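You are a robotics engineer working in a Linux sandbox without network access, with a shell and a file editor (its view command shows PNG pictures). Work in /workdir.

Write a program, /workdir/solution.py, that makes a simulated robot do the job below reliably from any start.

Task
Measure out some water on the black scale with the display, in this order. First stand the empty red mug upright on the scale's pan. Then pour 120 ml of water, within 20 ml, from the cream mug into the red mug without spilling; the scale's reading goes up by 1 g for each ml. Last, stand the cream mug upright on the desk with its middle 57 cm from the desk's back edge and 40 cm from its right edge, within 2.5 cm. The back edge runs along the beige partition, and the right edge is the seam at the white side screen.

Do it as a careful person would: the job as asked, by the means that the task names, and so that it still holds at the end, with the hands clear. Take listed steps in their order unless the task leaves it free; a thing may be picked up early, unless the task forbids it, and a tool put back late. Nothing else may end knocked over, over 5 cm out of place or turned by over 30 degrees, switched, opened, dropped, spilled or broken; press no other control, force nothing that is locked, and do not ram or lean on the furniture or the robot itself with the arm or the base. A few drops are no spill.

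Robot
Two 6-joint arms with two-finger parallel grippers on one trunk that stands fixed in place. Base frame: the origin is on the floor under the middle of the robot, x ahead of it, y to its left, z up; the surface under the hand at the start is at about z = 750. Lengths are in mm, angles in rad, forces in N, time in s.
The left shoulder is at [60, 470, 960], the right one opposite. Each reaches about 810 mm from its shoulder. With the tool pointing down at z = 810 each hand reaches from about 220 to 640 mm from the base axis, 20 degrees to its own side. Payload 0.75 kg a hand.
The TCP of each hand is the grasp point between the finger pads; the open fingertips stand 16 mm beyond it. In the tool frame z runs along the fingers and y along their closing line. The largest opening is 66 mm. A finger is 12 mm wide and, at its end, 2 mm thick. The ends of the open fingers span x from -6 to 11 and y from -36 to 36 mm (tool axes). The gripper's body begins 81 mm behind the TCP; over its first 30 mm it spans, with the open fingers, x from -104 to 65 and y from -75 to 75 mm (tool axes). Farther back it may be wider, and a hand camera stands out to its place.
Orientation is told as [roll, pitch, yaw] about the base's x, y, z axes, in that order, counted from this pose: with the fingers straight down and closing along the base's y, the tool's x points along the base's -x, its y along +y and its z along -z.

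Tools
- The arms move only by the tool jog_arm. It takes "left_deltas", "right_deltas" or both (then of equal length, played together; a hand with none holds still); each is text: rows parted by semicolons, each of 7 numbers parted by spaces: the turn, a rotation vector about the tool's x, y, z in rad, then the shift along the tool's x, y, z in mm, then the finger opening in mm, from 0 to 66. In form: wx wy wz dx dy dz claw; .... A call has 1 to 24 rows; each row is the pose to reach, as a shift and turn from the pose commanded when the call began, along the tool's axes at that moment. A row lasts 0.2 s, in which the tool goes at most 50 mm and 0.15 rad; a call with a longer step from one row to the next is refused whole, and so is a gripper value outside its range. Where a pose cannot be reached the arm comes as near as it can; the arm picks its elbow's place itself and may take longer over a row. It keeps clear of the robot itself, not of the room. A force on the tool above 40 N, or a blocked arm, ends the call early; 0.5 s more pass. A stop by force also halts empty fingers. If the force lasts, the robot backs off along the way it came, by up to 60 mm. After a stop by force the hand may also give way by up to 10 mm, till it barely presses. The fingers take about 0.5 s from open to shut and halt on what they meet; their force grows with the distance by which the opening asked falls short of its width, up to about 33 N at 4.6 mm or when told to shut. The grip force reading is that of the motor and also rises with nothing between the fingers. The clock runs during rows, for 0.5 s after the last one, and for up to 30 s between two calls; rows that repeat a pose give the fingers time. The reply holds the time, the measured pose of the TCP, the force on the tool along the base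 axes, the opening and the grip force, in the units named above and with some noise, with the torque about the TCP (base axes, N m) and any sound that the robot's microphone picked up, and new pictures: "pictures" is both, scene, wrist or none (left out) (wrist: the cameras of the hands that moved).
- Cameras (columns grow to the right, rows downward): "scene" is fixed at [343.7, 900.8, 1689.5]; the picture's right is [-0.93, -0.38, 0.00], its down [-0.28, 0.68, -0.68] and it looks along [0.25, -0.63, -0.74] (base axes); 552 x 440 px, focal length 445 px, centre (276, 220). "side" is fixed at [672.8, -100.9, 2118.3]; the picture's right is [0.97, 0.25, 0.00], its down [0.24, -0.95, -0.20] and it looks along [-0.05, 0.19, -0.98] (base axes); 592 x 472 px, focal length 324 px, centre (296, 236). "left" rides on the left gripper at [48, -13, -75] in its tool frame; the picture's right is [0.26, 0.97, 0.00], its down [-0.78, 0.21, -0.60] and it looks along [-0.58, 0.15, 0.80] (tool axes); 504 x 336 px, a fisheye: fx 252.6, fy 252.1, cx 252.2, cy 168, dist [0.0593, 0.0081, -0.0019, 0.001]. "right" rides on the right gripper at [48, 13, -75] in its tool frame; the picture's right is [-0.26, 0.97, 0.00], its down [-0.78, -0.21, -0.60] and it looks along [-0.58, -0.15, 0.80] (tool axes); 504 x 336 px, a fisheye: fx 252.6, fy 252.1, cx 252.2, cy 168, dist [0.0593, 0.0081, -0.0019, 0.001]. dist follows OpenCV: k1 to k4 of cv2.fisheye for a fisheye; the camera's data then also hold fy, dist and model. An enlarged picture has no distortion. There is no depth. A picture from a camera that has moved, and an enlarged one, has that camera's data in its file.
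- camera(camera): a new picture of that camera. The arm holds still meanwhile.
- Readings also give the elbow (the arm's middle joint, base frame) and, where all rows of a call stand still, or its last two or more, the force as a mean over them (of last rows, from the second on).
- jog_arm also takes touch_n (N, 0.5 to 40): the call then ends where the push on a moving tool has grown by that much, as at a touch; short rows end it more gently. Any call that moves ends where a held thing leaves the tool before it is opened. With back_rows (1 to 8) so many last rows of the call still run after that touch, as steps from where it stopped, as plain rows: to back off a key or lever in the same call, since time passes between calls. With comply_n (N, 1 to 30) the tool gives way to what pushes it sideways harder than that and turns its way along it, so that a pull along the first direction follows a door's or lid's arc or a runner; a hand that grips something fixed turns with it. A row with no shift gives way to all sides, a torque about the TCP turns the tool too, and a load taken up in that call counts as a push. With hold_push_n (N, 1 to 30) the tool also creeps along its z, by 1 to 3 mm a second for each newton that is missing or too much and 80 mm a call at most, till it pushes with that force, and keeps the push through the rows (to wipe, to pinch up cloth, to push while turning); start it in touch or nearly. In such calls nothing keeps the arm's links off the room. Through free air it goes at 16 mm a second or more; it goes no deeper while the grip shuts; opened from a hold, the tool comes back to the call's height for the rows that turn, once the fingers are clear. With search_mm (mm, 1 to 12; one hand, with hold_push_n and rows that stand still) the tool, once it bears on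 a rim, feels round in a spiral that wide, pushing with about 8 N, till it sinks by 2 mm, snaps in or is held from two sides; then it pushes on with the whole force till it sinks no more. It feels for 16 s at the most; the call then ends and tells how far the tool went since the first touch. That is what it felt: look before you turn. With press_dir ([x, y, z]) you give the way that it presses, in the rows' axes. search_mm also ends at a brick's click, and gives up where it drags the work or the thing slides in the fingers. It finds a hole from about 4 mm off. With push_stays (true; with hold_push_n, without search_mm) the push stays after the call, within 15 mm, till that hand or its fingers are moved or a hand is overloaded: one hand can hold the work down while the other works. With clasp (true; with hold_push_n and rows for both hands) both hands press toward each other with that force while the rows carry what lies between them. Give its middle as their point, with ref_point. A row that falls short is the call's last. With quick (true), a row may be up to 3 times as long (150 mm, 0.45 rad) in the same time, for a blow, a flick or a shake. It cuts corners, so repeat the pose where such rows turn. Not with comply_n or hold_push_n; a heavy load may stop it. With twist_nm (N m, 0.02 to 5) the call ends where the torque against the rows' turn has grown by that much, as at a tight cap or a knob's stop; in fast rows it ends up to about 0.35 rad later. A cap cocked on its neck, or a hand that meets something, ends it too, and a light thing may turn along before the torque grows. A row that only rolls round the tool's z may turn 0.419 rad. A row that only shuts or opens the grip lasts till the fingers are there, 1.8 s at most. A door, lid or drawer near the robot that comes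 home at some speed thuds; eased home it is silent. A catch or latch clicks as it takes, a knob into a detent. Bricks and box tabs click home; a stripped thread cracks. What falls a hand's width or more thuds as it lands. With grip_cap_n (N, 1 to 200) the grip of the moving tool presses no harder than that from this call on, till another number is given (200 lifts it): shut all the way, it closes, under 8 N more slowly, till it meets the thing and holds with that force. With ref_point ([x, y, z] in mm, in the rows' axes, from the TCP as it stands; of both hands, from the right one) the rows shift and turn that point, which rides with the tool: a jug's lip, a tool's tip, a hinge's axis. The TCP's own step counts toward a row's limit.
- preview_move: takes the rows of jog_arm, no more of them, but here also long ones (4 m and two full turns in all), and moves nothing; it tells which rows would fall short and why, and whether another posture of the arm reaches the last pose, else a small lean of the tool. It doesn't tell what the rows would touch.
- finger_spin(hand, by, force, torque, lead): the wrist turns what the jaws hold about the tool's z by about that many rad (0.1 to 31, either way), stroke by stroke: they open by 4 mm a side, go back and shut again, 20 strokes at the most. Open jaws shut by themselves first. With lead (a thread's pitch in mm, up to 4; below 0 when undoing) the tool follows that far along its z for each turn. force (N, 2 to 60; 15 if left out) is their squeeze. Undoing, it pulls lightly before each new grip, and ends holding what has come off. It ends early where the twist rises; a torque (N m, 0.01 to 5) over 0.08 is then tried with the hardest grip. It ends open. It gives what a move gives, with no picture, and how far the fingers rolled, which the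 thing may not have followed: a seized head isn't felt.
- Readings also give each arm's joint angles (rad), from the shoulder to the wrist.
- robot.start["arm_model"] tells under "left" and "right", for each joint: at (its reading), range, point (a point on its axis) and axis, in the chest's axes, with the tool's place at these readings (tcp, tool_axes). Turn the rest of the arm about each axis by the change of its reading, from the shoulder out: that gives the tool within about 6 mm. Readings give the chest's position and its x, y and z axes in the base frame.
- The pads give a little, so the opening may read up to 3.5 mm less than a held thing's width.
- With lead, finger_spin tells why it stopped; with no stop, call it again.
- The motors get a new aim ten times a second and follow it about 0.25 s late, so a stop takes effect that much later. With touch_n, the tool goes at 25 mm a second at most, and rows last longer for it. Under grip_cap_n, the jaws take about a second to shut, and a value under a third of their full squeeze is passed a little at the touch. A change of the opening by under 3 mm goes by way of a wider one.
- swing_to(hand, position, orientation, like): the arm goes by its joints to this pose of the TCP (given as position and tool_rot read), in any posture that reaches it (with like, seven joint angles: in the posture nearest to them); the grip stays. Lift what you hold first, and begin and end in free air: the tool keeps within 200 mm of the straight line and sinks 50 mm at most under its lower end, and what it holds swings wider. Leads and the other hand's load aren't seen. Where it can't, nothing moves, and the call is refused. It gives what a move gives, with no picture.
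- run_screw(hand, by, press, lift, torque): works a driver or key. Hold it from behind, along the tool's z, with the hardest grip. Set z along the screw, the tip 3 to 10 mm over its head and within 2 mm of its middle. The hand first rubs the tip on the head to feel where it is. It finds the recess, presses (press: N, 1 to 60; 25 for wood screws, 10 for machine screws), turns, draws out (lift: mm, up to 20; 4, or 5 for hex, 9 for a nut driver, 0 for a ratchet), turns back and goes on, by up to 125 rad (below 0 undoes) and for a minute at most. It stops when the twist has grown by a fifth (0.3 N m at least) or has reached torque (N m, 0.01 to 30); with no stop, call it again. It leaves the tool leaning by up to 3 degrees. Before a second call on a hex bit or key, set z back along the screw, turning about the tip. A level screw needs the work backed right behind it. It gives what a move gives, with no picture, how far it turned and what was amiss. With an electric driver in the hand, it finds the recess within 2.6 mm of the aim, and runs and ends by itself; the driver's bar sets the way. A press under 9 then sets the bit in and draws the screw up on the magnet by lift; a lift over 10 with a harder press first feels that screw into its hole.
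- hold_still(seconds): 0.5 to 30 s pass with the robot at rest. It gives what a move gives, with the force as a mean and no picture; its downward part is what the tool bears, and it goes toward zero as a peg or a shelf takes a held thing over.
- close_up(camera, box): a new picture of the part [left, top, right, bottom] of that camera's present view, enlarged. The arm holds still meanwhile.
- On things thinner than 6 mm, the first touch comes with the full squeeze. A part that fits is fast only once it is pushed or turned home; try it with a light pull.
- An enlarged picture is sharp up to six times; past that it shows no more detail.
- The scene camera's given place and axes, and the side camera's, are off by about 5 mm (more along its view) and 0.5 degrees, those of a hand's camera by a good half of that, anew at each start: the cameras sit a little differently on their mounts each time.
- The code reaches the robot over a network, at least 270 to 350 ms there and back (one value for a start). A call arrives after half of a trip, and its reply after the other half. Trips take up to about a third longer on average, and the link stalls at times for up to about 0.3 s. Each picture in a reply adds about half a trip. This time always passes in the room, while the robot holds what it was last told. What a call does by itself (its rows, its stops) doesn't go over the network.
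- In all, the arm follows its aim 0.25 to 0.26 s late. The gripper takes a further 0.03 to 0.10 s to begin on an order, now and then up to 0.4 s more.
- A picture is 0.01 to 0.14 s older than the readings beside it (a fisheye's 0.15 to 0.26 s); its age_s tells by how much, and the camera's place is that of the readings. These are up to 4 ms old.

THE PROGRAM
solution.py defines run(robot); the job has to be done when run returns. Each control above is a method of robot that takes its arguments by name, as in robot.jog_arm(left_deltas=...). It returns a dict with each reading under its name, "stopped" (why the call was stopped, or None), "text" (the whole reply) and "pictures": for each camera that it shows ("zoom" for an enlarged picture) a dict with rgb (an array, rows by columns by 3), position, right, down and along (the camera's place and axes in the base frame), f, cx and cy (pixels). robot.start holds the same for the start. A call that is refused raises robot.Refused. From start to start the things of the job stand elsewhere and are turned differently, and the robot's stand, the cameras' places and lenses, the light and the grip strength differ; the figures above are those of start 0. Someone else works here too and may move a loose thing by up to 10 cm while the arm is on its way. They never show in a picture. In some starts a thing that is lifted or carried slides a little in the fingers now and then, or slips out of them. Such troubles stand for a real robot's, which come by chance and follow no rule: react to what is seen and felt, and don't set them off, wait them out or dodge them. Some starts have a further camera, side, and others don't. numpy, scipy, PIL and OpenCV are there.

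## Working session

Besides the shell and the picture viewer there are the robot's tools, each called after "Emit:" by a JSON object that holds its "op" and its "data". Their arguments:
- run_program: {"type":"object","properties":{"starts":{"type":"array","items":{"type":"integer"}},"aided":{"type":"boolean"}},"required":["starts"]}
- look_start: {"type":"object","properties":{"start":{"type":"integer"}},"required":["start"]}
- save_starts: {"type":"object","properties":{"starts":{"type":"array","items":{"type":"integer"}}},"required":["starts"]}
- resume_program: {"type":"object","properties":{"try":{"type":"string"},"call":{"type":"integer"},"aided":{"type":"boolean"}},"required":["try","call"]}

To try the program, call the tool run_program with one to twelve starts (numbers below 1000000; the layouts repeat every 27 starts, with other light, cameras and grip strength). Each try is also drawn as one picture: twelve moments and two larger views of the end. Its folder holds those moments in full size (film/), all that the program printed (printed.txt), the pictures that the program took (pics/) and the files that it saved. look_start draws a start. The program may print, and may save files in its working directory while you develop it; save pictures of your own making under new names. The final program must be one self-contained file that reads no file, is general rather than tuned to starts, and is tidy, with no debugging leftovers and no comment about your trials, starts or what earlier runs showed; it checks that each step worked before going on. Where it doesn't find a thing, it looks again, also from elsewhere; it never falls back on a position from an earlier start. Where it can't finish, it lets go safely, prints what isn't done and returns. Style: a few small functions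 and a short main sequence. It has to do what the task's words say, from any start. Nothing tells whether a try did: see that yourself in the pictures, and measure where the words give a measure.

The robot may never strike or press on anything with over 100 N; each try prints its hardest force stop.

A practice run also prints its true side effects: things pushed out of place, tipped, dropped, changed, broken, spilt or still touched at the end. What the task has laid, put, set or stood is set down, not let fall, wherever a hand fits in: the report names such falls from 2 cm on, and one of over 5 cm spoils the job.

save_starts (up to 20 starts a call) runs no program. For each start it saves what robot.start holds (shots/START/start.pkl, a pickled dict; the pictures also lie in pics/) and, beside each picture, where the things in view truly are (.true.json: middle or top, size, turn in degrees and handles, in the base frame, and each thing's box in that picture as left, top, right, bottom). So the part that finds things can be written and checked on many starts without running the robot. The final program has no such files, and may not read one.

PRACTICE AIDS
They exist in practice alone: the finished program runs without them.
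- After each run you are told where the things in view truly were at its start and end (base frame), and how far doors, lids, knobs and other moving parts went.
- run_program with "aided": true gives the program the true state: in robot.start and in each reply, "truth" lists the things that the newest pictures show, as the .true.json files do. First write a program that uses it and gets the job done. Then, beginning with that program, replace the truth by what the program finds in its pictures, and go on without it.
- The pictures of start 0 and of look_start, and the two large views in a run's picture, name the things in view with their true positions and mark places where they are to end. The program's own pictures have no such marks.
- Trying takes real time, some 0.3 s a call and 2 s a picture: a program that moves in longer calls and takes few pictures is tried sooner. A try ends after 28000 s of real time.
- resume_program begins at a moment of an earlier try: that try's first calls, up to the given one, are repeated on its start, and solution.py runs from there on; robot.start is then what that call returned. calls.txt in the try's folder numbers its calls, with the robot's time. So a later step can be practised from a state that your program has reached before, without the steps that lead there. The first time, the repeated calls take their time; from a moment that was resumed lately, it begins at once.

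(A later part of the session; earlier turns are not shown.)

```bash
cd /workdir && ls && ls src dev runs && cat src/a_head.py src/b_vision.py
```

```text
dev
pics
runs
shots
solution.py
src
start0
tmp
dev:
base.py
cal.py
cal2.py
dbg.py
e1.py
e2.py
e3.py
ls.py
mont.py
t1.py
util.py

runs:
003_start3
004_start4
005_start4
006_start4

src:
a_head.py
b_vision.py
c_arm.py
"""Stand the red mug on the scale, pour 120 ml into it from the cream mug, and set the cream mug down at its mark.

Lengths are in mm, angles in rad, and places are in the robot's base frame.
"""
import itertools

import cv2
import numpy as np
from scipy.ndimage import gaussian_filter1d
from scipy.spatial.transform import Rotation

AMOUNT, FROM_BACK, FROM_RIGHT = 120, 570.0, 400.0
DESK_Z, SCALE_Z = 750.0, 768.0
MUG_R, MUG_H, WALL_R, HANDLE_R = 39.0, 95.0, 37.0, 77.0
SCALE_HALF, DISPLAY_HALF = np.array([110.0, 85.0]), np.array([12.0, 30.0])
PAN_AT, DISPLAY_AT = np.array([18.0, 0.0, 0.0]), np.array([-86.5, 0.0, 0.0])
X, Y, Z = np.eye(3)
DOWN = np.diag([-1.0, 1.0, -1.0])
DEG = np.pi / 180


class Failure(Exception):
    """A step of the job could not be done."""


# ---------------------------------------------------------------- geometry

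def norm(v):
    return np.linalg.norm(v, axis=-1)


def unit(v):
    return v / (norm(v)[..., None] + 1e-12)


def turn(vector):
    return Rotation.from_rotvec(vector).as_matrix()


def turn_of(matrix):
    return Rotation.from_matrix(matrix).as_rotvec()


def heading(angle):
    return np.stack([np.cos(angle), np.sin(angle), np.zeros_like(angle, float)], -1)


def azimuth(v):
    return np.arctan2(v[..., 1], v[..., 0])


def wrap(angle):
    return (angle + np.pi) % (2 * np.pi) - np.pi


def grid(*axes):
    return np.stack(np.meshgrid(*axes, indexing='ij'), -1).astype(float)


# ---------------------------------------------------------------- fitting models to pictures

LIGHT, YELLOW, RED = range(3)
STEP, RIDGE = 1, 2


class Body:
    """A pose that pictures may correct; spread tells how far off it may be (three shifts, three turns)."""

    def __init__(self, p, R, spread):
        self.place(p, R, spread)

    def place(self, p, R, spread):
        self.p, self.R = np.array(p, float), np.array(R)
        self.guess, self.spread = (self.p, self.R), np.array(spread, float)

    def drift(self):
        return np.r_[self.p - self.guess[0], turn_of(self.R @ self.guess[1].T)]

    def at(self, local):
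        return self.p + np.asarray(local) @ self.R.T


class View:
    """A picture as light, yellowness and redness. Its mount holds how the camera truly lies against its data."""

    def __init__(self, picture, white, mount):
        self.picture, self.mount = picture, mount
        r, g, b = cv2.split(picture['rgb'].astype(np.float32) / np.float32(white))
        self.channels = [cv2.GaussianBlur(c, (0, 0), 0.7) for c in ((r + g + b) / 3, g - b, r - g)]

    def eye(self):
        return self.mount.at(self.picture['position'] - self.mount.guess[0])

    def project(self, points):
        pic = self.picture
        q = (points - self.eye()) @ self.mount.R @ np.array([pic['right'], pic['down'], pic['along']]).T
        if pic.get('model') == 'fisheye':
            off = np.hypot(q[..., 0], q[..., 1]) + 1e-9
            angle = np.minimum(np.arctan2(off, q[..., 2]), 1.5)
            scale = angle * np.polyval([*pic['dist'][::-1], 1], angle ** 2) / off
        else:
            scale = 1 / np.maximum(q[..., 2], 1e-3)
        return q[..., :2] * scale[..., None] * [pic['f'], pic.get('fy', pic['f'])] + [pic['cx'], pic['cy']]

    def sample(self, image, pixels):
        """Values of an image at these pixels; nan outside it."""
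        flat = np.clip(pixels, -9, 9999).reshape(-1, pixels.shape[-2], 2).astype(np.float32)
        parts = [cv2.remap(image, flat[i:i + 30000], None, cv2.INTER_LINEAR, borderValue=np.nan)
                 for i in range(0, len(flat), 30000)]
        return np.concatenate(parts).reshape(pixels.shape[:-1])

    def read(self, channel, points):
        return self.sample(self.channels[channel], self.project(points))


def white_of(picture):
    """The colour of the plain bright surfaces in a whole picture."""
    pixels = picture['rgb'].reshape(-1, 3)[::7].astype(float)
    return np.median(pixels[pixels.min(1) >= np.percentile(pixels.min(1), 70)], axis=0)


def find_edge(view, points, tangents, inner, channel, kind, least, reach):
    """Looks across a model curve for its step or ridge; gives the curve's normals, the hits and which are good."""
    pixels = view.project(points)
    along = unit(view.project(points + tangents) - pixels)
    normals = along[:, ::-1] * [1, -1]
    normals *= np.sign(np.sum(normals * (pixels - view.project(inner)), -1, keepdims=True))
    per_mm = view.picture['f'] / norm(points - view.eye()).mean()
    reach = max(reach * per_mm, 2.5)
    width = max(1.0, reach / 12, (0.4 if kind == STEP else 1.0) * per_mm)
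    count = int(2 * reach / width) + 8
    offsets = np.arange(-count, count + 1) * width / 2
    profile = view.sample(view.channels[abs(channel)], pixels[:, None] + offsets[:, None] * normals[:, None])
    response = -gaussian_filter1d(profile, 2, order=kind, truncate=3) * (5 if kind == STEP else 12) * np.sign(least)
    response = np.nan_to_num(response)
    favoured = np.minimum(response, 6 * abs(least)) + 0.1 * response
    best = np.argmax((favoured * np.exp(-(offsets / reach) ** 2))[:, 7:-7], axis=1) + 7
    rows = np.arange(len(points))
    for _ in range(3):
        best = np.clip(best + np.sign(response[rows, best + 1] - response[rows, best - 1]).astype(int)
                       * (np.maximum(response[rows, best + 1], response[rows, best - 1]) > response[rows, best]),
                       1, 2 * count - 1)
    before, peak, after = (response[rows, best + k] for k in (-1, 0, 1))
    shift = offsets[best] + np.clip((before - after) / (before + after - 2 * peak - 1e-9), -1, 1) * width / 4
    good = (peak > abs(least)) & (before > 0) & (after > 0)
    return normals, pixels + shift[:, None] * normals, good, per_mm


def adjust(views, things, reaches=(14, 10, 7, 5, 3.5, 2.5, 2.5)):
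    """Moves the things and the cameras till the things' outlines lie on the pictures' edges.

    Gives, for each thing and view, the share of the outline that found its edge.
    """
    bodies = list(dict.fromkeys([*things, *(view.mount for view in views)]))
    slot = {body: slice(6 * i, 6 * i + 6) for i, body in enumerate(bodies)}
    stiffness = np.concatenate([body.spread for body in bodies]) ** -2.0
    for reach in reaches:
        rows, misses, noises, owners = [], [], [], []
        totals = np.full((len(things), len(views)), 1e-9)
        for (i, thing), (j, view) in itertools.product(enumerate(things), enumerate(views)):
            for points, tangents, inner, *look in thing.curves(view.eye()):
                normals, hits, good, per_mm = find_edge(view, points, tangents, inner, *look, reach)
                totals[i, j] += len(points)
                points, normals, hits = points[good], normals[good], hits[good]
                pixels = view.project(points)
                slope = np.stack([np.sum((view.project(points + e) - pixels) * normals, -1) for e in (X, Y, Z)], -1)
                row = np.zeros((len(points), len(stiffness)))
                row[:, slot[thing]] = np.c_[slope, np.cross(points - thing.p, slope)]
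                row[:, slot[view.mount]] = -np.c_[slope, np.cross(points - view.mount.p, slope)]
                rows.append(row / per_mm)
                misses.append(np.sum((hits - pixels) * normals, -1) / per_mm)
                noises.append(np.full(len(points), 0.6 + 0.5 / per_mm))
                owners.append(np.full(len(points), i * len(views) + j))
        rows, misses, noises, owners = map(np.concatenate, (rows, misses, noises, owners))
        pull = stiffness * np.concatenate([body.drift() for body in bodies])
        change = np.zeros(len(stiffness))
        for slack in (1.0, 0.6, 0.4, 0.25, 0.25):
            rest = misses - rows @ change
            weights = 1 / (1 + (rest / (slack * reach + noises / 2)) ** 2) ** 2 / (1.5 * noises) ** 2
            information = (rows.T * weights) @ rows + np.diag(stiffness)
            change = np.linalg.solve(information, (rows.T * weights) @ misses - pull)
        for body in bodies:
            body.p, body.R = body.p + change[slot[body]][:3], turn(change[slot[body]][3:]) @ body.R
    close = np.abs(misses - rows @ change) < noises
    return np.bincount(owners[close], minlength=totals.size).reshape(totals.shape) / totals


def aim(view, things):
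    """Turns a hand's camera, whose data may be far off, to where the things' outlines show the most contrast."""
    turns = turn(grid(*[np.linspace(-11, 11, 15) * DEG] * 3).reshape(-1, 3))
    eye, scores = view.eye(), 0
    for thing in things:
        for points, tangents, inner, channel, kind, least in thing.curves(eye):
            if kind == STEP:
                rays = unit(points - eye)[::2]
                across = unit(np.cross(points - eye, tangents))[::2]
                across *= 0.022 * np.sign(np.sum(across * (points - inner)[::2], -1, keepdims=True))
                inside, outside = (view.read(channel, eye + 300 * (rays + k * across) @ turns) for k in (-1, 1))
                scores = scores + np.nan_to_num(np.clip((inside - outside) / (2 * least), -1, 1)).sum(1)
    scores = scores - 30 * norm(turn_of(turns))
    view.mount.R = turns[np.argmax(scores)] @ view.mount.R


def peaks(scores, places, count, apart):
    """Indices of the best scores, no two of them at nearby places."""
    scores, found = scores.copy(), []
    for _ in range(count):
        found.append(int(np.argmax(scores)))
        scores[norm(places - places[found[-1]]) < apart] = -np.inf
    return found


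# ---------------------------------------------------------------- the things

STANDING = [80, 80, 0.3, 0.002, 0.002, 0.002]
LYING = [80, 80, 0.3, 0.002, 0.002, 0.5]
FIXED_CAMERA = [6, 6, 8, 0.009, 0.009, 0.009]
HAND_CAMERA = [8, 8, 8, 0.08, 0.08, 0.08]


class Mug(Body):
    """Its place is the middle of its foot; its z runs up its axis and its x towards the handle."""

    def __init__(self, name):
        super().__init__(Z * DESK_Z, np.eye(3), STANDING)
        self.name = name

    def tint(self, view):
        """How much each pixel looks like this mug's glaze, from 0 to 1."""
        light, yellow, red = view.channels
        if self.name == 'red':
            return np.clip((red - 0.08) / 0.15, 0, 1) * (yellow < 0.3 * red + 0.05)
        return np.clip((yellow - 0.04) / 0.08, 0, 1) * (red < 0.6 * yellow + 0.03) * (light > 0.45)

    def curves(self, eye):
        local = (eye - self.p) @ self.R
        facing, half = azimuth(local), np.arccos(min(MUG_R / norm(local[:2]), 0.99))
        near = facing + np.linspace(-half, half, 22)[1:-1]
        far = facing + np.linspace(half, 2 * np.pi - half, 26)[1:-1]
        glaze = (RED, STEP, 0.08) if self.name == 'red' else (YELLOW, STEP, 0.04)
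        middle, top = self.at(Z * MUG_H / 2), self.at(Z * MUG_H)

        def arc(angles, radius, height):
            return self.at(radius * heading(angles) + height * Z), heading(angles + np.pi / 2) @ self.R.T

        sides = MUG_R * heading(facing + np.array([[half], [-half]])) + np.linspace(10, MUG_H - 6, 12)[:, None] * Z
        found = [(self.at(sides.reshape(-1, 3)), self.R[:, 2], middle, *glaze),
                 (*arc(near if local[2] > 0 else far, MUG_R - 1, 1.0), middle, *glaze)]
        if local[2] < MUG_H + 0.1 * norm(local):
            return found + [(*arc(near, MUG_R - 0.5, MUG_H - 0.5), middle, *glaze)]
        if self.name == 'red':
            return found + [(*arc(near, WALL_R, MUG_H), top, RED, STEP, -0.08),
                            (*arc(far, WALL_R - 0.8, MUG_H - 0.5), top, LIGHT, RIDGE, 0.04)]
        return found + [(*arc(np.r_[near, far], WALL_R, MUG_H - 0.5), top, LIGHT, RIDGE, 0.03),
                        (*arc(far[::2], MUG_R - 0.5, MUG_H - 0.5), middle, *glaze)]

    def candidates(self, view, feet):
        """The few of these places at which an upright mug best explains the picture's colours."""
        towards = view.eye() - feet
        facing = azimuth(towards)[:, None]
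        half = np.arccos(np.minimum(MUG_R / norm(towards[:, :2]), 0.99))[:, None]
        spots = [(a, 0) for a in (-0.7, -0.35, 0, 0.35, 0.7)] + [(a, h) for a in (-1, 1) for h in (0.2, 0.5, 0.8)]
        spots += [(a, 1) for a in ((-0.6, -0.3, 0, 0.3, 0.6) if self.name == 'red' else (-1.7, -1.35, 1.35, 1.7, 2))]
        angles, heights = np.array(spots).T
        outwards = heading(facing + half * angles)
        rim = feet[:, None] + MUG_R * outwards + heights[:, None] * MUG_H * Z
        across = outwards + np.outer((heights == 1) * 1.0 - (heights == 0), Z)
        if self.name == 'red':
            across[:, heights == 1] -= 2 * outwards[:, heights == 1]
        tint = self.tint(view).astype(np.float32)
        inside, outside = (view.sample(tint, view.project(rim + k * across)) for k in (-5, 5))
        scores = np.nan_to_num(inside - outside).mean(1)
        return feet[peaks(scores, feet, 3, 30)]

    def find_handle(self, views):
        """Turns the mug about its axis to where the pictures show its handle, or at least leave room for it."""
        angles = np.arange(72) * 5 * DEG
        bow = np.array([(50, 84), (58, 83), (66, 77), (71, 66), (70, 54), (64, 41), (55, 30), (48, 24)])
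        points = self.at(heading(angles)[:, None] * bow[:, :1] + bow[:, 1:] * Z)
        body = self.at((heading(angles)[:, None] * (MUG_R + 2) + np.outer([0, MUG_H], Z)).reshape(-1, 3))
        scores = np.zeros(len(angles))
        for view in views:
            telling = np.ones(view.channels[0].shape, np.uint8)
            hull = cv2.convexHull(np.clip(view.project(body), -5000, 5000).round().astype(np.int32))
            cv2.fillConvexPoly(telling, hull, 0)
            tint = self.tint(view)
            evidence = np.where(tint > 0, 1.5 * tint - 0.5, -0.5 * (view.channels[LIGHT] > 0.5)) * telling
            scores += np.nan_to_num(view.sample(evidence.astype(np.float32), view.project(points))).mean(1)
        scores = gaussian_filter1d(scores, 1, mode='wrap')
        self.place(self.p, self.R @ turn(Z * angles[np.argmax(scores)]), self.spread)
        return scores.max() - scores[np.abs(wrap(angles - angles[np.argmax(scores)])) > 50 * DEG].max()


def rectangle(half, margin, count):
    """Points on a rectangle's sides, short of its corners, with their tangents and outward directions."""
    spread = np.linspace(-1, 1, count)[:, None]
    sides = [(sign * half[i] * out + spread * (half[1 - i] - margin) * along, along, sign * out)
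             for i, (out, along) in enumerate(((X, Y), (Y, X))) for sign in (-1, 1)]
    return [np.concatenate([np.broadcast_to(side[k], (count, 3)) for side in sides]) for k in range(3)]


class Scale(Body):
    """Its place is the middle of its top; its x runs from the display towards the pan."""
    name = 'scale'

    def __init__(self):
        super().__init__(Z * SCALE_Z, np.eye(3), LYING)

    def curves(self, eye):
        points, tangents, outwards = rectangle(SCALE_HALF, 22, 16)
        points = points - 3.0 * Z * (np.sum((eye - self.at(points)) @ self.R * outwards, -1) > 0)[:, None]
        pane, pane_tangents, _ = rectangle(DISPLAY_HALF, 3, 8)
        return [(self.at(points), tangents @ self.R.T, self.p, LIGHT, STEP, -0.12),
                (self.at(pane + DISPLAY_AT), pane_tangents @ self.R.T, self.at(DISPLAY_AT), LIGHT, STEP, 0.15)]

    def candidates(self, view, places):
        """The few places and turns at which a dark slab with a pale green display best explains the picture."""
        light, _, red = view.channels
        green = (np.clip(-red / 0.08, 0, 1) * np.clip((light - 0.5) / 0.2, 0, 1)).astype(np.float32)
        around = 10 * heading(np.arange(6) * 60 * DEG)
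        scores = np.nan_to_num(view.sample(green, view.project(places[:, None] + around))).mean(1)
        displays = places[peaks(scores, places, 40, 12)]
        turns = turn(np.arange(72)[:, None] * 5 * DEG * Z)
        rim, _, outwards = rectangle(SCALE_HALF, 22, 5)
        pane, _, pane_outwards = rectangle(DISPLAY_HALF, 5, 3)
        pale = np.r_[rim + 8 * outwards - DISPLAY_AT, pane - 4 * pane_outwards]
        dark = np.r_[rim - 6 * outwards - DISPLAY_AT, pane + 5 * pane_outwards]
        pale, dark = (view.read(LIGHT, displays[:, None, None] + spots @ turns.transpose(0, 2, 1)) for spots in (pale, dark))
        scores = np.nan_to_num(np.clip(pale - dark, -0.4, 0.4)).mean(-1)
        best = peaks(scores.max(1), displays, 3, 30)
        return [(displays[i] - turns[scores[i].argmax()] @ DISPLAY_AT, turns[scores[i].argmax()]) for i in best]
```

```bash
cd /workdir && cat src/c_arm.py dev/dbg.py dev/e3.py dev/mont.py dev/util.py; ls runs/006_start4 runs/006_start4/pics | head -200
```

```text
# ---------------------------------------------------------------- the arms

MIRROR = {'left': np.array([-1, 1, 1, -1, 1, -1]), 'right': np.ones(6)}
SHOULDER = {'left': np.array([60.0, 470.0, 960.0]), 'right': np.array([60.0, -470.0, 960.0])}
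UPPER_ARM, KINK, FOREARM, WRIST = 305.9, 0.1965, 300.0, 199.8
LOWEST = np.array([-3.05, -1.81, 0.03, -3.05, -1.83, -3.05])
HIGHEST = np.array([3.05, 1.22, 3.10, 3.05, 2.19, 3.05])
FRICTION = np.array([0.004, 0.018, 0.011, 0.006, 0.006, 0.005])
ROW_TIME = 0.2


def spin(axis, angle):
    c, s = np.cos(angle), np.sin(angle)
    return np.array([[c, 0, s], [0, 1, 0], [-s, 0, c]] if axis is Y else [[c, -s, 0], [s, c, 0], [0, 0, 1]])


def chain(side, joints):
    """The shoulder, elbow, wrist and TCP, and the tool's axes, at these joint angles."""
    q = joints * MIRROR[side]
    forearm = spin(Z, q[0]) @ spin(Y, q[1] + q[2])
    R = forearm @ spin(Z, q[3]) @ spin(Y, q[4]) @ spin(Z, q[5])
    links = [SHOULDER[side], UPPER_ARM * (spin(Z, q[0]) @ spin(Y, q[1] + KINK))[:, 2], FOREARM * forearm[:, 2], WRIST * R[:, 2]]
    return np.cumsum(links, axis=0), R


def forward(side, joints):
    points, R = chain(side, joints)
    return points[-1], R


def inverse(side, p, R):
    """The joint angles for a tool pose, elbow up and wrist bent down; None if it is out of reach."""
    wrist = p - WRIST * R[:, 2] - SHOULDER[side]
    cosine = (wrist @ wrist - UPPER_ARM ** 2 - FOREARM ** 2) / (2 * UPPER_ARM * FOREARM)
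    if abs(cosine) > 1:
        return None
    bend, waist = np.arccos(cosine), azimuth(wrist)
    lift = np.arctan2(norm(wrist[:2]), wrist[2]) - np.arctan2(FOREARM * np.sin(bend), UPPER_ARM + FOREARM * cosine) - KINK
    M = (spin(Z, waist) @ spin(Y, lift + bend + KINK)).T @ R
    return MIRROR[side] * [waist, lift, bend + KINK, azimuth(M[:, 2]), np.arccos(M[2, 2]), np.arctan2(M[2, 1], -M[2, 0])]


def jacobian(side, joints):
    p, R = forward(side, joints)
    moved = [forward(side, joints + step) for step in 1e-4 * np.eye(6)]
    return np.array([np.r_[p2 - p, turn_of(R2 @ R.T)] for p2, R2 in moved]).T / 1e-4


def tool(facing, lean=0.0):
    """Tool axes with the camera looking towards this azimuth and the fingers leaning that way from straight down."""
    return spin(Z, facing) @ spin(Y, -lean) @ DOWN


def between(start, end, share):
    return start[0] + share * (end[0] - start[0]), turn(share * turn_of(end[1] @ start[1].T)) @ start[1]


def eased(seconds):
    count = max(1, int(np.ceil(seconds / ROW_TIME)))
    return (1 - np.cos(np.pi * np.arange(1, count + 1) / count)) / 2


class Arm:
    """One arm. Poses are true ones: its joints' offsets, sag and friction are made up for here."""

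    def __init__(self, robot, side):
        self.robot, self.side = robot, side
        self.offsets, self.spread = np.zeros(6), np.array([2.0, 1.0, 2.0, 4.0, 2.0, 3.5]) * DEG
        self.sag = np.array([0.0, 0.02, 0.007, 0.0, 0.0, 0.0])
        self.opening = 66.0
        self.note(robot.start)
        self.command = self.joints

    def note(self, reply):
        self.joints = np.delete(reply[self.side + '_joint angles'], 2)
        self.gap = reply[self.side + '_opening']
        self.reply = reply

    def pose(self):
        return forward(self.side, self.joints + self.offsets)

    def solve(self, p, R):
        joints = inverse(self.side, p, R)
        return None if joints is None else joints - self.offsets

    def jog(self, commands):
        """Plays joint commands as rows; says whether they ran to their end."""
        poses = [forward(self.side, self.command)]
        for command in commands:
            start, end = poses[-1], forward(self.side, command)
            count = int(max(norm(end[0] - start[0]) / 48, norm(turn_of(end[1] @ start[1].T)) / 0.14)) + 1
            poses += [between(start, end, k / count) for k in range(1, count + 1)]
        for first in range(0, len(poses) - 1, 24):
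            p0, R0 = poses[first]
            rows = [[*turn_of(R0.T @ R), *(R0.T @ (p - p0)), self.opening] for p, R in poses[first + 1:first + 25]]
            text = '; '.join(' '.join(f'{value:.5f}' for value in row) for row in rows)
            self.note(self.robot.jog_arm(**{self.side + '_deltas': text}))
            if self.reply['stopped']:
                self.command = self.joints - self.sag
                return False
        self.command = commands[-1]
        return True

    def follow(self, path, rest=2):
        """Goes along joint angles, one set a row, leading each joint by its friction and easing off at the end."""
        steps = np.diff([self.joints, *path], axis=0)
        lead, commands = np.zeros(6), []
        for joints, step in zip(path, steps):
            lead = np.clip(lead + step / 0.002, -1, 1)
            commands.append(joints - self.sag + lead * FRICTION)
        commands += [commands[-1]] * rest + [path[-1] - self.sag]
        if not self.jog(commands):
            return False
        self.sag = self.sag + (self.joints - path[-1]) * np.abs(lead)
        return True

    def move(self, p, R, speed=150.0, rest=2):
        """Goes in a straight line, at this mean speed; a radian counts as 250 mm."""
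        start = self.pose()
        length = max(norm(p - start[0]), 250 * norm(turn_of(R @ start[1].T)))
        path = [self.solve(*between(start, (p, R), share)) for share in eased(length / speed + 0.3)]
        if any(joints is None for joints in path):
            raise Failure(f'the {self.side} hand cannot reach {p.round()}')
        return self.follow(path, rest)

    def settle(self, p, R, speed=150.0, within=2.0):
        """Goes to a pose and corrects what the arm falls short of it."""
        for _ in range(4):
            if not self.move(p, R, speed):
                return False
            now = self.pose()
            if norm(now[0] - p) < within and norm(turn_of(now[1] @ R.T)) < 0.01 * within:
                break
        return True

    def grip(self, opening):
        self.opening = opening
        self.jog([self.command] * 3)

    def swing(self, p, R):
        joints = self.solve(p, R) - self.sag
        p, R = forward(self.side, joints)
        self.note(self.robot.swing_to(hand=self.side, position=p.tolist(), like=np.insert(joints, 2, 0).tolist(),
                                      orientation=Rotation.from_matrix(R @ DOWN).as_euler('xyz').tolist()))
        self.command = joints


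np.set_printoptions(precision=2, suppress=True, linewidth=220)
def mugs_of(reply):
    out = []
    for t in reply.get('truth', []):
        if t['name'] == 'mug': out.append(t)
    return out
def zoom_at(robot, cam, pt, size):
    pic = robot.start['pictures'][cam]; v = View(pic, [1, 1, 1], Body(pic['position'], np.eye(3), np.ones(6)))
    c = v.project(np.array([pt], float))[0]; h = size * pic['f'] / norm(np.asarray(pt) - pic['position']) / 2
    H, W = pic['rgb'].shape[:2]
    return robot.close_up(camera=cam, box=[int(max(0, c[0]-h)), int(max(0, c[1]-h)), int(min(W, c[0]+h)), int(min(H, c[1]+h))])
def show(tag, arm, p=None, R=None):
    r = arm.reply; q = arm.pose()
    print('#', tag, f"t{r['t']:.1f}", 'err', None if p is None else ((q[0] - p).round(1), (turn_of(q[1] @ R.T) / DEG).round(1)), 'sag', (arm.sag * 1000).round(), 'gap', arm.gap, r[arm.side + '_grip_force'], 'F', r[arm.side + '_ft_force'], r['stopped'], r.get('sound', ''))
def run(robot):
    L, Rr = Arm(robot, 'left'), Arm(robot, 'right')
    L.offsets = np.array([-2.71, -0.32, 0.16, 7.64, -1.17, 0.94]) * DEG
    Rr.swing(np.array([330., -330, 1150]), tool(0.5))
    def go(tag, p, R, **kw):
        L.move(p, R, **kw); show(tag, L, p, R)
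    def truth(cam='scene', pt=None, size=260):
        r = zoom_at(robot, cam, L.pose()[0] - 30 * Z if pt is None else pt, size)
        print('   ', [(m['centre'], m['yaw'], m['tilt'], m['foot_top_z'], {k: v for k, v in m.items() if k not in ('name', 'centre', 'size', 'yaw', 'tilt', 'foot_top_z', 'handles', 'box')}) for m in mugs_of(r)], L.pose()[0].round(1))
    red, cream, pan = np.array([340.7, 132.2, 750]), np.array([480., 20, 750]), np.array([537., 320, 768])
    az = -0.6; R = tool(az); g = red + 37 * heading(az + np.pi / 2) + 80 * Z
    L.swing(g + 150 * Z, R); show('swing', L, g + 150 * Z, R)
    go('pre', g + 60 * Z, R); go('pre2', g + 60 * Z, R); L.grip(36); robot.camera(camera='left')
    go('down', g, R, speed=60); go('down2', g, R); robot.camera(camera='left'); truth()
    L.grip(0); show('shut', L, g, R); truth()
    go('up', g + 50 * Z, R, speed=60); go('up2', g + 50 * Z, R); robot.camera(camera='left'); truth()
    az = 0.2; R = tool(az); g = pan + 37 * heading(az + np.pi / 2) + 80 * Z
    go('over', g + 30 * Z, R); go('over2', g + 30 * Z, R); truth()
    go('set', g, R, speed=30); truth(); go('set2', g - 5 * Z, R, speed=30); truth(); truth(pt=pan - 104 * X, size=110)
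    L.grip(36); truth(); go('away', g + 100 * Z, R); truth(pt=pan - 104 * X, size=110)
    az = -0.9; R = tool(az, 30 * DEG); g = cream + 37 * heading(az - np.pi / 2) + 83 * Z
    go('pre', g - 70 * R[:, 2] + 40 * Z, R); go('pre2', g - 60 * R[:, 2], R); robot.camera(camera='left')
    go('down', g, R, speed=60); go('down2', g, R); robot.camera(camera='left'); truth()
    L.grip(0); show('shut', L, g, R); truth()
    go('up', g + 50 * Z, R, speed=60); go('up2', g + 50 * Z, R); robot.camera(camera='left'); truth()
    go('up3', g + 140 * Z, R, speed=60); truth()
    az = -0.35; R0 = tool(az, 30 * DEG); d = heading(az + np.pi / 2)
    lip_local = R0.T @ (76 * d + 12 * Z)
    def pose(theta):
        R = turn(np.cross(Z, d) * theta) @ R0
        lip = pan + 95 * Z - 15 * d + Z * (12 + 24 / np.tan(max(theta, 15 * DEG)))
        return lip - R @ lip_local, R
    go('to', *pose(0), speed=100); go('to2', *pose(0)); truth(); robot.camera(camera='left')
    for a in (15, 25, 32, 36, 39, 42, 45, 48, 51, 54, 57, 60, 63):
        go(f'tilt{a}', *pose(a * DEG), speed=60); truth(pt=pan + 90 * Z - 30 * X, size=330)
        truth(pt=pan - 104 * X, size=110)
    print(L.reply['text'])
    for a in (45, 25, 0):
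        go(f'tilt{a}', *pose(a * DEG), speed=60); truth(pt=pan + 90 * Z - 30 * X, size=330)
    az = -0.7; R = tool(az, 30 * DEG); g = np.array([430, 160, 750]) + 37 * heading(az - np.pi / 2) + 83 * Z
    go('over', g + 140 * Z, R, speed=100); go('low', g + 20 * Z, R, speed=80); truth(); go('set', g - 3 * Z, R, speed=30); truth()
    L.grip(36); truth(); go('away', g - 80 * R[:, 2], R); truth(pt=pan - 104 * X, size=110)
import sys,cv2,numpy as np,glob,os
def mont(files,out,cols=3,w=560,h=440,gain=1.0):
    ims=[]
    for f in files:
        im=cv2.imread(f) if isinstance(f,str) else f
        s=min(w/im.shape[1],h/im.shape[0]); im=cv2.resize(im,None,fx=s,fy=s,interpolation=cv2.INTER_AREA if s<1 else cv2.INTER_CUBIC)
        if gain!=1: im=(255*(im/255.)**(1/gain)).astype(np.uint8)
        c=np.zeros((h,w,3),np.uint8); c[:im.shape[0],:im.shape[1]]=im[:h,:w]
        if isinstance(f,str): cv2.putText(c,os.path.basename(f)[:-4],(4,16),0,0.5,(0,255,255),1)
        ims.append(c)
    while len(ims)%cols: ims.append(np.zeros((h,w,3),np.uint8))
    cv2.imwrite(out,np.vstack([np.hstack(ims[i:i+cols]) for i in range(0,len(ims),cols)]))
if __name__=='__main__':
    d=sys.argv[1]; cols=int(sys.argv[2]); w=int(sys.argv[3])
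    fs=[]
    for a in sys.argv[4:]: fs+=sorted(glob.glob(f'{d}/pics/{a}*.png'))
    mont(fs,'/workdir/tmp/m.png',cols,w,int(w*0.78),1.3)
import json,cv2,numpy as np,pickle,glob
def load(path):
    d=json.load(open(path[:-4]+'.json'))
    p={k:(np.array(v) if isinstance(v,list) else v) for k,v in d.items()}
    p['rgb']=cv2.imread(path)[:,:,::-1].copy(); return p
def draw(im,uv,col=(0,255,0)):
    for u in np.reshape(uv,(-1,2)):
        if np.all(np.abs(u)<1e4): cv2.circle(im,(int(round(u[0])),int(round(u[1]))),1,col,-1)
runs/006_start4:
calls.txt
film
film.png
pics
printed.txt
solution.py

runs/006_start4/pics:
000_left.json
000_left.png
000_right.json
000_right.png
000_scene.json
000_scene.png
000_side.json
000_side.png
007_left.json
007_left.png
011_left.json
011_left.png
012_zoom.json
012_zoom.png
014_zoom.json
014_zoom.png
018_left.json
018_left.png
020_zoom.json
020_zoom.png
024_zoom.json
024_zoom.png
026_zoom.json
026_zoom.png
029_zoom.json
029_zoom.png
030_zoom.json
030_zoom.png
032_zoom.json
032_zoom.png
035_zoom.json
035_zoom.png
039_left.json
039_left.png
043_left.json
043_left.png
044_zoom.json
044_zoom.png
046_zoom.json
046_zoom.png
051_left.json
051_left.png
052_zoom.json
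052_zoom.png
054_zoom.json
054_zoom.png
059_zoom.json
059_zoom.png
060_left.json
060_left.png
062_zoom.json
062_zoom.png
063_zoom.json
063_zoom.png
066_zoom.json
066_zoom.png
067_zoom.json
067_zoom.png
070_zoom.json
070_zoom.png
071_zoom.json
071_zoom.png
073_zoom.json
073_zoom.png
074_zoom.json
074_zoom.png
077_zoom.json
077_zoom.png
078_zoom.json
078_zoom.png
080_zoom.json
080_zoom.png
081_zoom.json
081_zoom.png
084_zoom.json
084_zoom.png
085_zoom.json
085_zoom.png
087_zoom.json
087_zoom.png
088_zoom.json
088_zoom.png
091_zoom.json
091_zoom.png
092_zoom.json
092_zoom.png
094_zoom.json
094_zoom.png
095_zoom.json
095_zoom.png
098_zoom.json
098_zoom.png
099_zoom.json
099_zoom.png
101_zoom.json
101_zoom.png
102_zoom.json
102_zoom.png
105_zoom.json
105_zoom.png
106_zoom.json
106_zoom.png
108_zoom.json
108_zoom.png
111_zoom.json
111_zoom.png
113_zoom.json
113_zoom.png
117_zoom.json
117_zoom.png
119_zoom.json
119_zoom.png
122_zoom.json
122_zoom.png
124_zoom.json
124_zoom.png
```

```bash
cd /workdir && python3 dev/mont.py runs/006_start4 4 420 059 062 066 070 073 077 080 084 087 091 094 105 && cp tmp/m.png tmp/m1.png && python3 dev/mont.py runs/006_start4 5 300 029 030 035 063 067 071 074 078 081 085 088 092 095 099 102 106 124 && cp tmp/m.png tmp/m2.png; grep -A2 "# tilt" runs/006_start4/printed.txt | cut -c1-330 | head -70
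```

```text
# tilt15 t80.6 err (array([1.6, 1.6, 0.1]), array([0.2, 0. , 0.1])) sag [-2. 36.  5. -5. 11.  8.] gap 5.0 30.6 F [9.1, -3.7, -4.5] None 
    [([529.0, 305.0, 815.0], -101.0, 0, [768.0, 863.0], {}), ([526.0, 252.0, 930.0], -42.0, 14, [869.0, 992.0], {})] [507.2 235.6 972.8]
    [([529.0, 305.0, 815.0], -101.0, 0, [768.0, 863.0], {}), ([526.0, 252.0, 930.0], -42.0, 14, [869.0, 992.0], {})] [507.2 235.6 972.8]
# tilt25 t84.6 err (array([-0.8, -2.8,  6.9]), array([-0.4, -1. ,  0. ])) sag [ 5. 21.  9. -0.  1.  7.] gap 5.0 30.0 F [-7.8, 0.8, -4.8] None 
    [([528.0, 300.0, 817.0], -101.0, 6, [763.0, 871.0], {}), ([522.0, 243.0, 911.0], -41.0, 24, [841.0, 980.0], {})] [505.7 233.7 954.6]
    [([529.0, 300.0, 817.0], -101.0, 6, [763.0, 870.0], {}), ([523.0, 243.0, 911.0], -41.0, 24, [842.0, 980.0], {})] [505.7 233.7 954.6]
# tilt32 t88.3 err (array([-0.9, -4.2,  7.1]), array([-0.7, -0.5, -0. ])) sag [12.  9.  7.  9.  1. 10.] gap 5.0 29.4 F [-8.4, -2.9, 0.9] None 
    [([529.0, 294.0, 817.0], -101.0, 13, [757.0, 878.0], {}), ([521.0, 238.0, 906.0], -40.0, 31, [833.0, 979.0], {})] [506.7 235.2 950.7]
    [([529.0, 294.0, 817.0], -101.0, 13, [757.0, 878.0], {}), ([521.0, 239.0, 906.0], -40.0, 31, [833.0, 979.0], {})] [506.7 235.2 950.7]
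# tilt36 t91.6 err (array([-0.1, -5.1,  6.4]), array([-0.9, -0.4, -0.3])) sag [19.  4.  0. 23.  7.  9.] gap 5.0 30.7 F [-6.9, -4.5, 5.1] None 
    [([529.0, 292.0, 817.0], -101.0, 16, [754.0, 881.0], {}), ([521.0, 236.0, 904.0], -39.0, 36, [830.0, 979.0], {})] [508.3 236.4 949.4]
    [([529.0, 293.0, 817.0], -101.0, 16, [754.0, 881.0], {}), ([521.0, 237.0, 904.0], -39.0, 36, [830.0, 979.0], {})] [508.3 236.4 949.4]
# tilt39 t95.0 err (array([ -1.4,  12.3, -20.8]), array([ 2.3,  1.4, -0.1])) sag [ 1. 30. 14. -9.  3. -1.] gap 5.0 30.2 F [-2.2, -0.1, -6.5] None 
    [([549.0, 337.0, 815.0], -75.0, 0, [768.0, 863.0], {}), ([519.0, 256.0, 876.0], -38.0, 36, [803.0, 949.0], {})] [507.6 255.6 922.4]
    [([549.0, 337.0, 815.0], -75.0, 0, [768.0, 863.0], {}), ([519.0, 256.0, 876.0], -38.0, 36, [803.0, 949.0], {})] [507.6 255.6 922.4]
# tilt42 t98.5 err (array([ 2.8,  0.7, -0.9]), array([ 0.2, -0.3,  0.2])) sag [ -0.  36.   8. -10.  -3.  -4.] gap 5.0 30.1 F [3.6, -2.4, -6.4] None 
    [([549.0, 337.0, 815.0], -75.0, 0, [768.0, 863.0], {}), ([524.0, 243.0, 898.0], -37.0, 41, [822.0, 973.0], {})] [512.6 246.  942.6]
    [([549.0, 337.0, 815.0], -75.0, 0, [768.0, 863.0], {}), ([524.0, 243.0, 898.0], -37.0, 41, [822.0, 973.0], {})] [512.6 246.  942.6]
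# tilt45 t101.7 err (array([-1.3,  0.7,  0.3]), array([-0.2,  0.3,  0. ])) sag [-2. 33. 13. -9.  1. -3.] gap 5.0 29.7 F [-0.2, 0.1, -7.0] None 
    [([549.0, 337.0, 815.0], -75.0, 0, [768.0, 863.0], {}), ([520.0, 242.0, 900.0], -36.0, 44, [824.0, 976.0], {})] [509.2 248.1 944.6]
    [([549.0, 337.0, 815.0], -75.0, 0, [768.0, 863.0], {}), ([520.0, 242.0, 900.0], -36.0, 44, [824.0, 976.0], {})] [509.2 248.1 944.6]
# tilt48 t105.2 err (array([ 1.2, -0.9,  2.7]), array([ 0.3, -0.6, -0.2])) sag [  0.  30.   6. -15.  -1.  -2.] gap 5.0 29.7 F [2.6, -2.0, -4.8] None 
    [([549.0, 337.0, 815.0], -75.0, 0, [768.0, 863.0], {}), ([523.0, 241.0, 903.0], -35.0, 46, [826.0, 980.0], {})] [512.5 248.9 947.8]
    [([549.0, 337.0, 815.0], -75.0, 0, [768.0, 863.0], {}), ([523.0, 241.0, 903.0], -35.0, 46, [826.0, 980.0], {})] [512.5 248.9 947.8]
# tilt51 t108.5 err (array([-0.7,  1.2, -3.1]), array([0. , 0.4, 0.1])) sag [ -2.  34.  10. -14.  -0.  -4.] gap 5.0 30.0 F [-1.5, 0.9, -6.8] None 
    [([549.0, 337.0, 815.0], -75.0, 0, [768.0, 863.0], {}), ([520.0, 243.0, 898.0], -34.0, 50, [822.0, 975.0], {})] [511.6 253.5 942.9]
    [([549.0, 337.0, 815.0], -75.0, 0, [768.0, 863.0], {}), ([520.0, 243.0, 899.0], -34.0, 50, [822.0, 975.0], {})] [511.6 253.5 942.9]
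# tilt54 t111.9 err (array([ 0.8, -1. ,  2.5]), array([ 0.1, -0.2,  0.1])) sag [  1.  30.   6. -17.  -4.   2.] gap 5.0 30.5 F [-3.1, -0.7, -5.6] None 
    [([549.0, 337.0, 815.0], -75.0, 0, [768.0, 863.0], {}), ([523.0, 242.0, 905.0], -33.0, 52, [828.0, 982.0], {})] [514.  253.8 949.4]
    [([549.0, 337.0, 815.0], -75.0, 0, [768.0, 863.0], {}), ([523.0, 242.0, 905.0], -33.0, 52, [828.0, 982.0], {})] [514.  253.8 949.4]
# tilt57 t115.1 err (array([0.1, 0.4, 0.8]), array([-0.2, -0.1,  0.2])) sag [ -0.  27.   8. -12.  -5.  -1.] gap 5.0 29.8 F [-4.6, -0.4, -5.2] None 
    [([549.0, 337.0, 815.0], -75.0, 0, [768.0, 863.0], {}), ([523.0, 244.0, 905.0], -32.0, 55, [829.0, 982.0], {})] [514.3 257.9 948.6]
    [([549.0, 337.0, 815.0], -75.0, 0, [768.0, 863.0], {}), ([523.0, 244.0, 905.0], -32.0, 55, [829.0, 982.0], {})] [514.3 257.9 948.6]
# tilt60 t118.6 err (array([-0.1, -0.1, -1.1]), array([ 0.1, -0. , -0.1])) sag [ -0.  30.   8. -12.  -5.  -4.] gap 5.0 29.4 F [-4.5, 0.1, -6.5] None 
    [([549.0, 337.0, 815.0], -75.0, 0, [768.0, 863.0], {}), ([522.0, 244.0, 905.0], -31.0, 58, [829.0, 981.0], {})] [515.1 260.4 947.6]
    [([549.0, 337.0, 815.0], -75.0, 0, [768.0, 863.0], {}), ([522.0, 244.0, 905.0], -31.0, 58, [829.0, 981.0], {})] [515.1 260.4 947.6]
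# tilt63 t121.8 err (array([0.4, 0.6, 1. ]), array([ 0.2, -0.1, -0.2])) sag [ -1.  29.   4. -18.  -3.  -1.] gap 5.0 29.5 F [4.7, 0.1, -3.8] None 
    [([549.0, 337.0, 815.0], -75.0, 0, [768.0, 863.0], {}), ([523.0, 245.0, 909.0], -30.0, 61, [833.0, 984.0], {})] [516.8 264.1 950.5]
    [([549.0, 337.0, 815.0], -75.0, 0, [768.0, 863.0], {}), ([523.0, 245.0, 909.0], -30.0, 61, [833.0, 984.0], {})] [516.8 264.1 950.5]
--
# tilt45 t126.1 err (array([-3.8, -0.9, -6.4]), array([ 0.1,  1.2, -0.1])) sag [  1.  36.  13. -19.  -0.   3.] gap 4.9 29.6 F [-3.9, 1.3, -8.4] None 
    [([549.0, 337.0, 815.0], -75.0, 0, [768.0, 863.0], {}), ([517.0, 241.0, 892.0], -36.0, 43, [817.0, 968.0], {})] [506.7 246.5 937.8]
# tilt25 t130.1 err (array([ 1.7, -1.9,  5.2]), array([-0.8, -0.3,  0.3])) sag [ 1. 32.  5. -7.  2.  4.] gap 5.0 29.8 F [-0.2, -1.1, -6.1] None 
    [([549.0, 337.0, 815.0], -75.0, 0, [768.0, 863.0], {}), ([525.0, 244.0, 908.0], -41.0, 24, [839.0, 978.0], {})] [508.2 234.5 952.9]
# tilt0 t134.4 err (array([-1.2, -1. ,  0.2]), array([-0.2,  0.5,  0.4])) sag [ 3. 33.  2. -3. 11. 11.] gap 5.0 30.1 F [7.9, -6.1, -1.8] None 
    [([549.0, 337.0, 815.0], -75.0, 0, [768.0, 863.0], {}), ([526.0, 259.0, 917.0], -43.0, 3, [866.0, 968.0], {})] [504.6 233.5 952.7]
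# over t138.3 err (array([-0.2, -0.2,  0.2]), array([-0.4,  0. , -0.1])) sag [ 1. 30.  5.  8.  4.  2.] gap 4.9 30.0 F [5.8, -7.1, -2.5] None 
```

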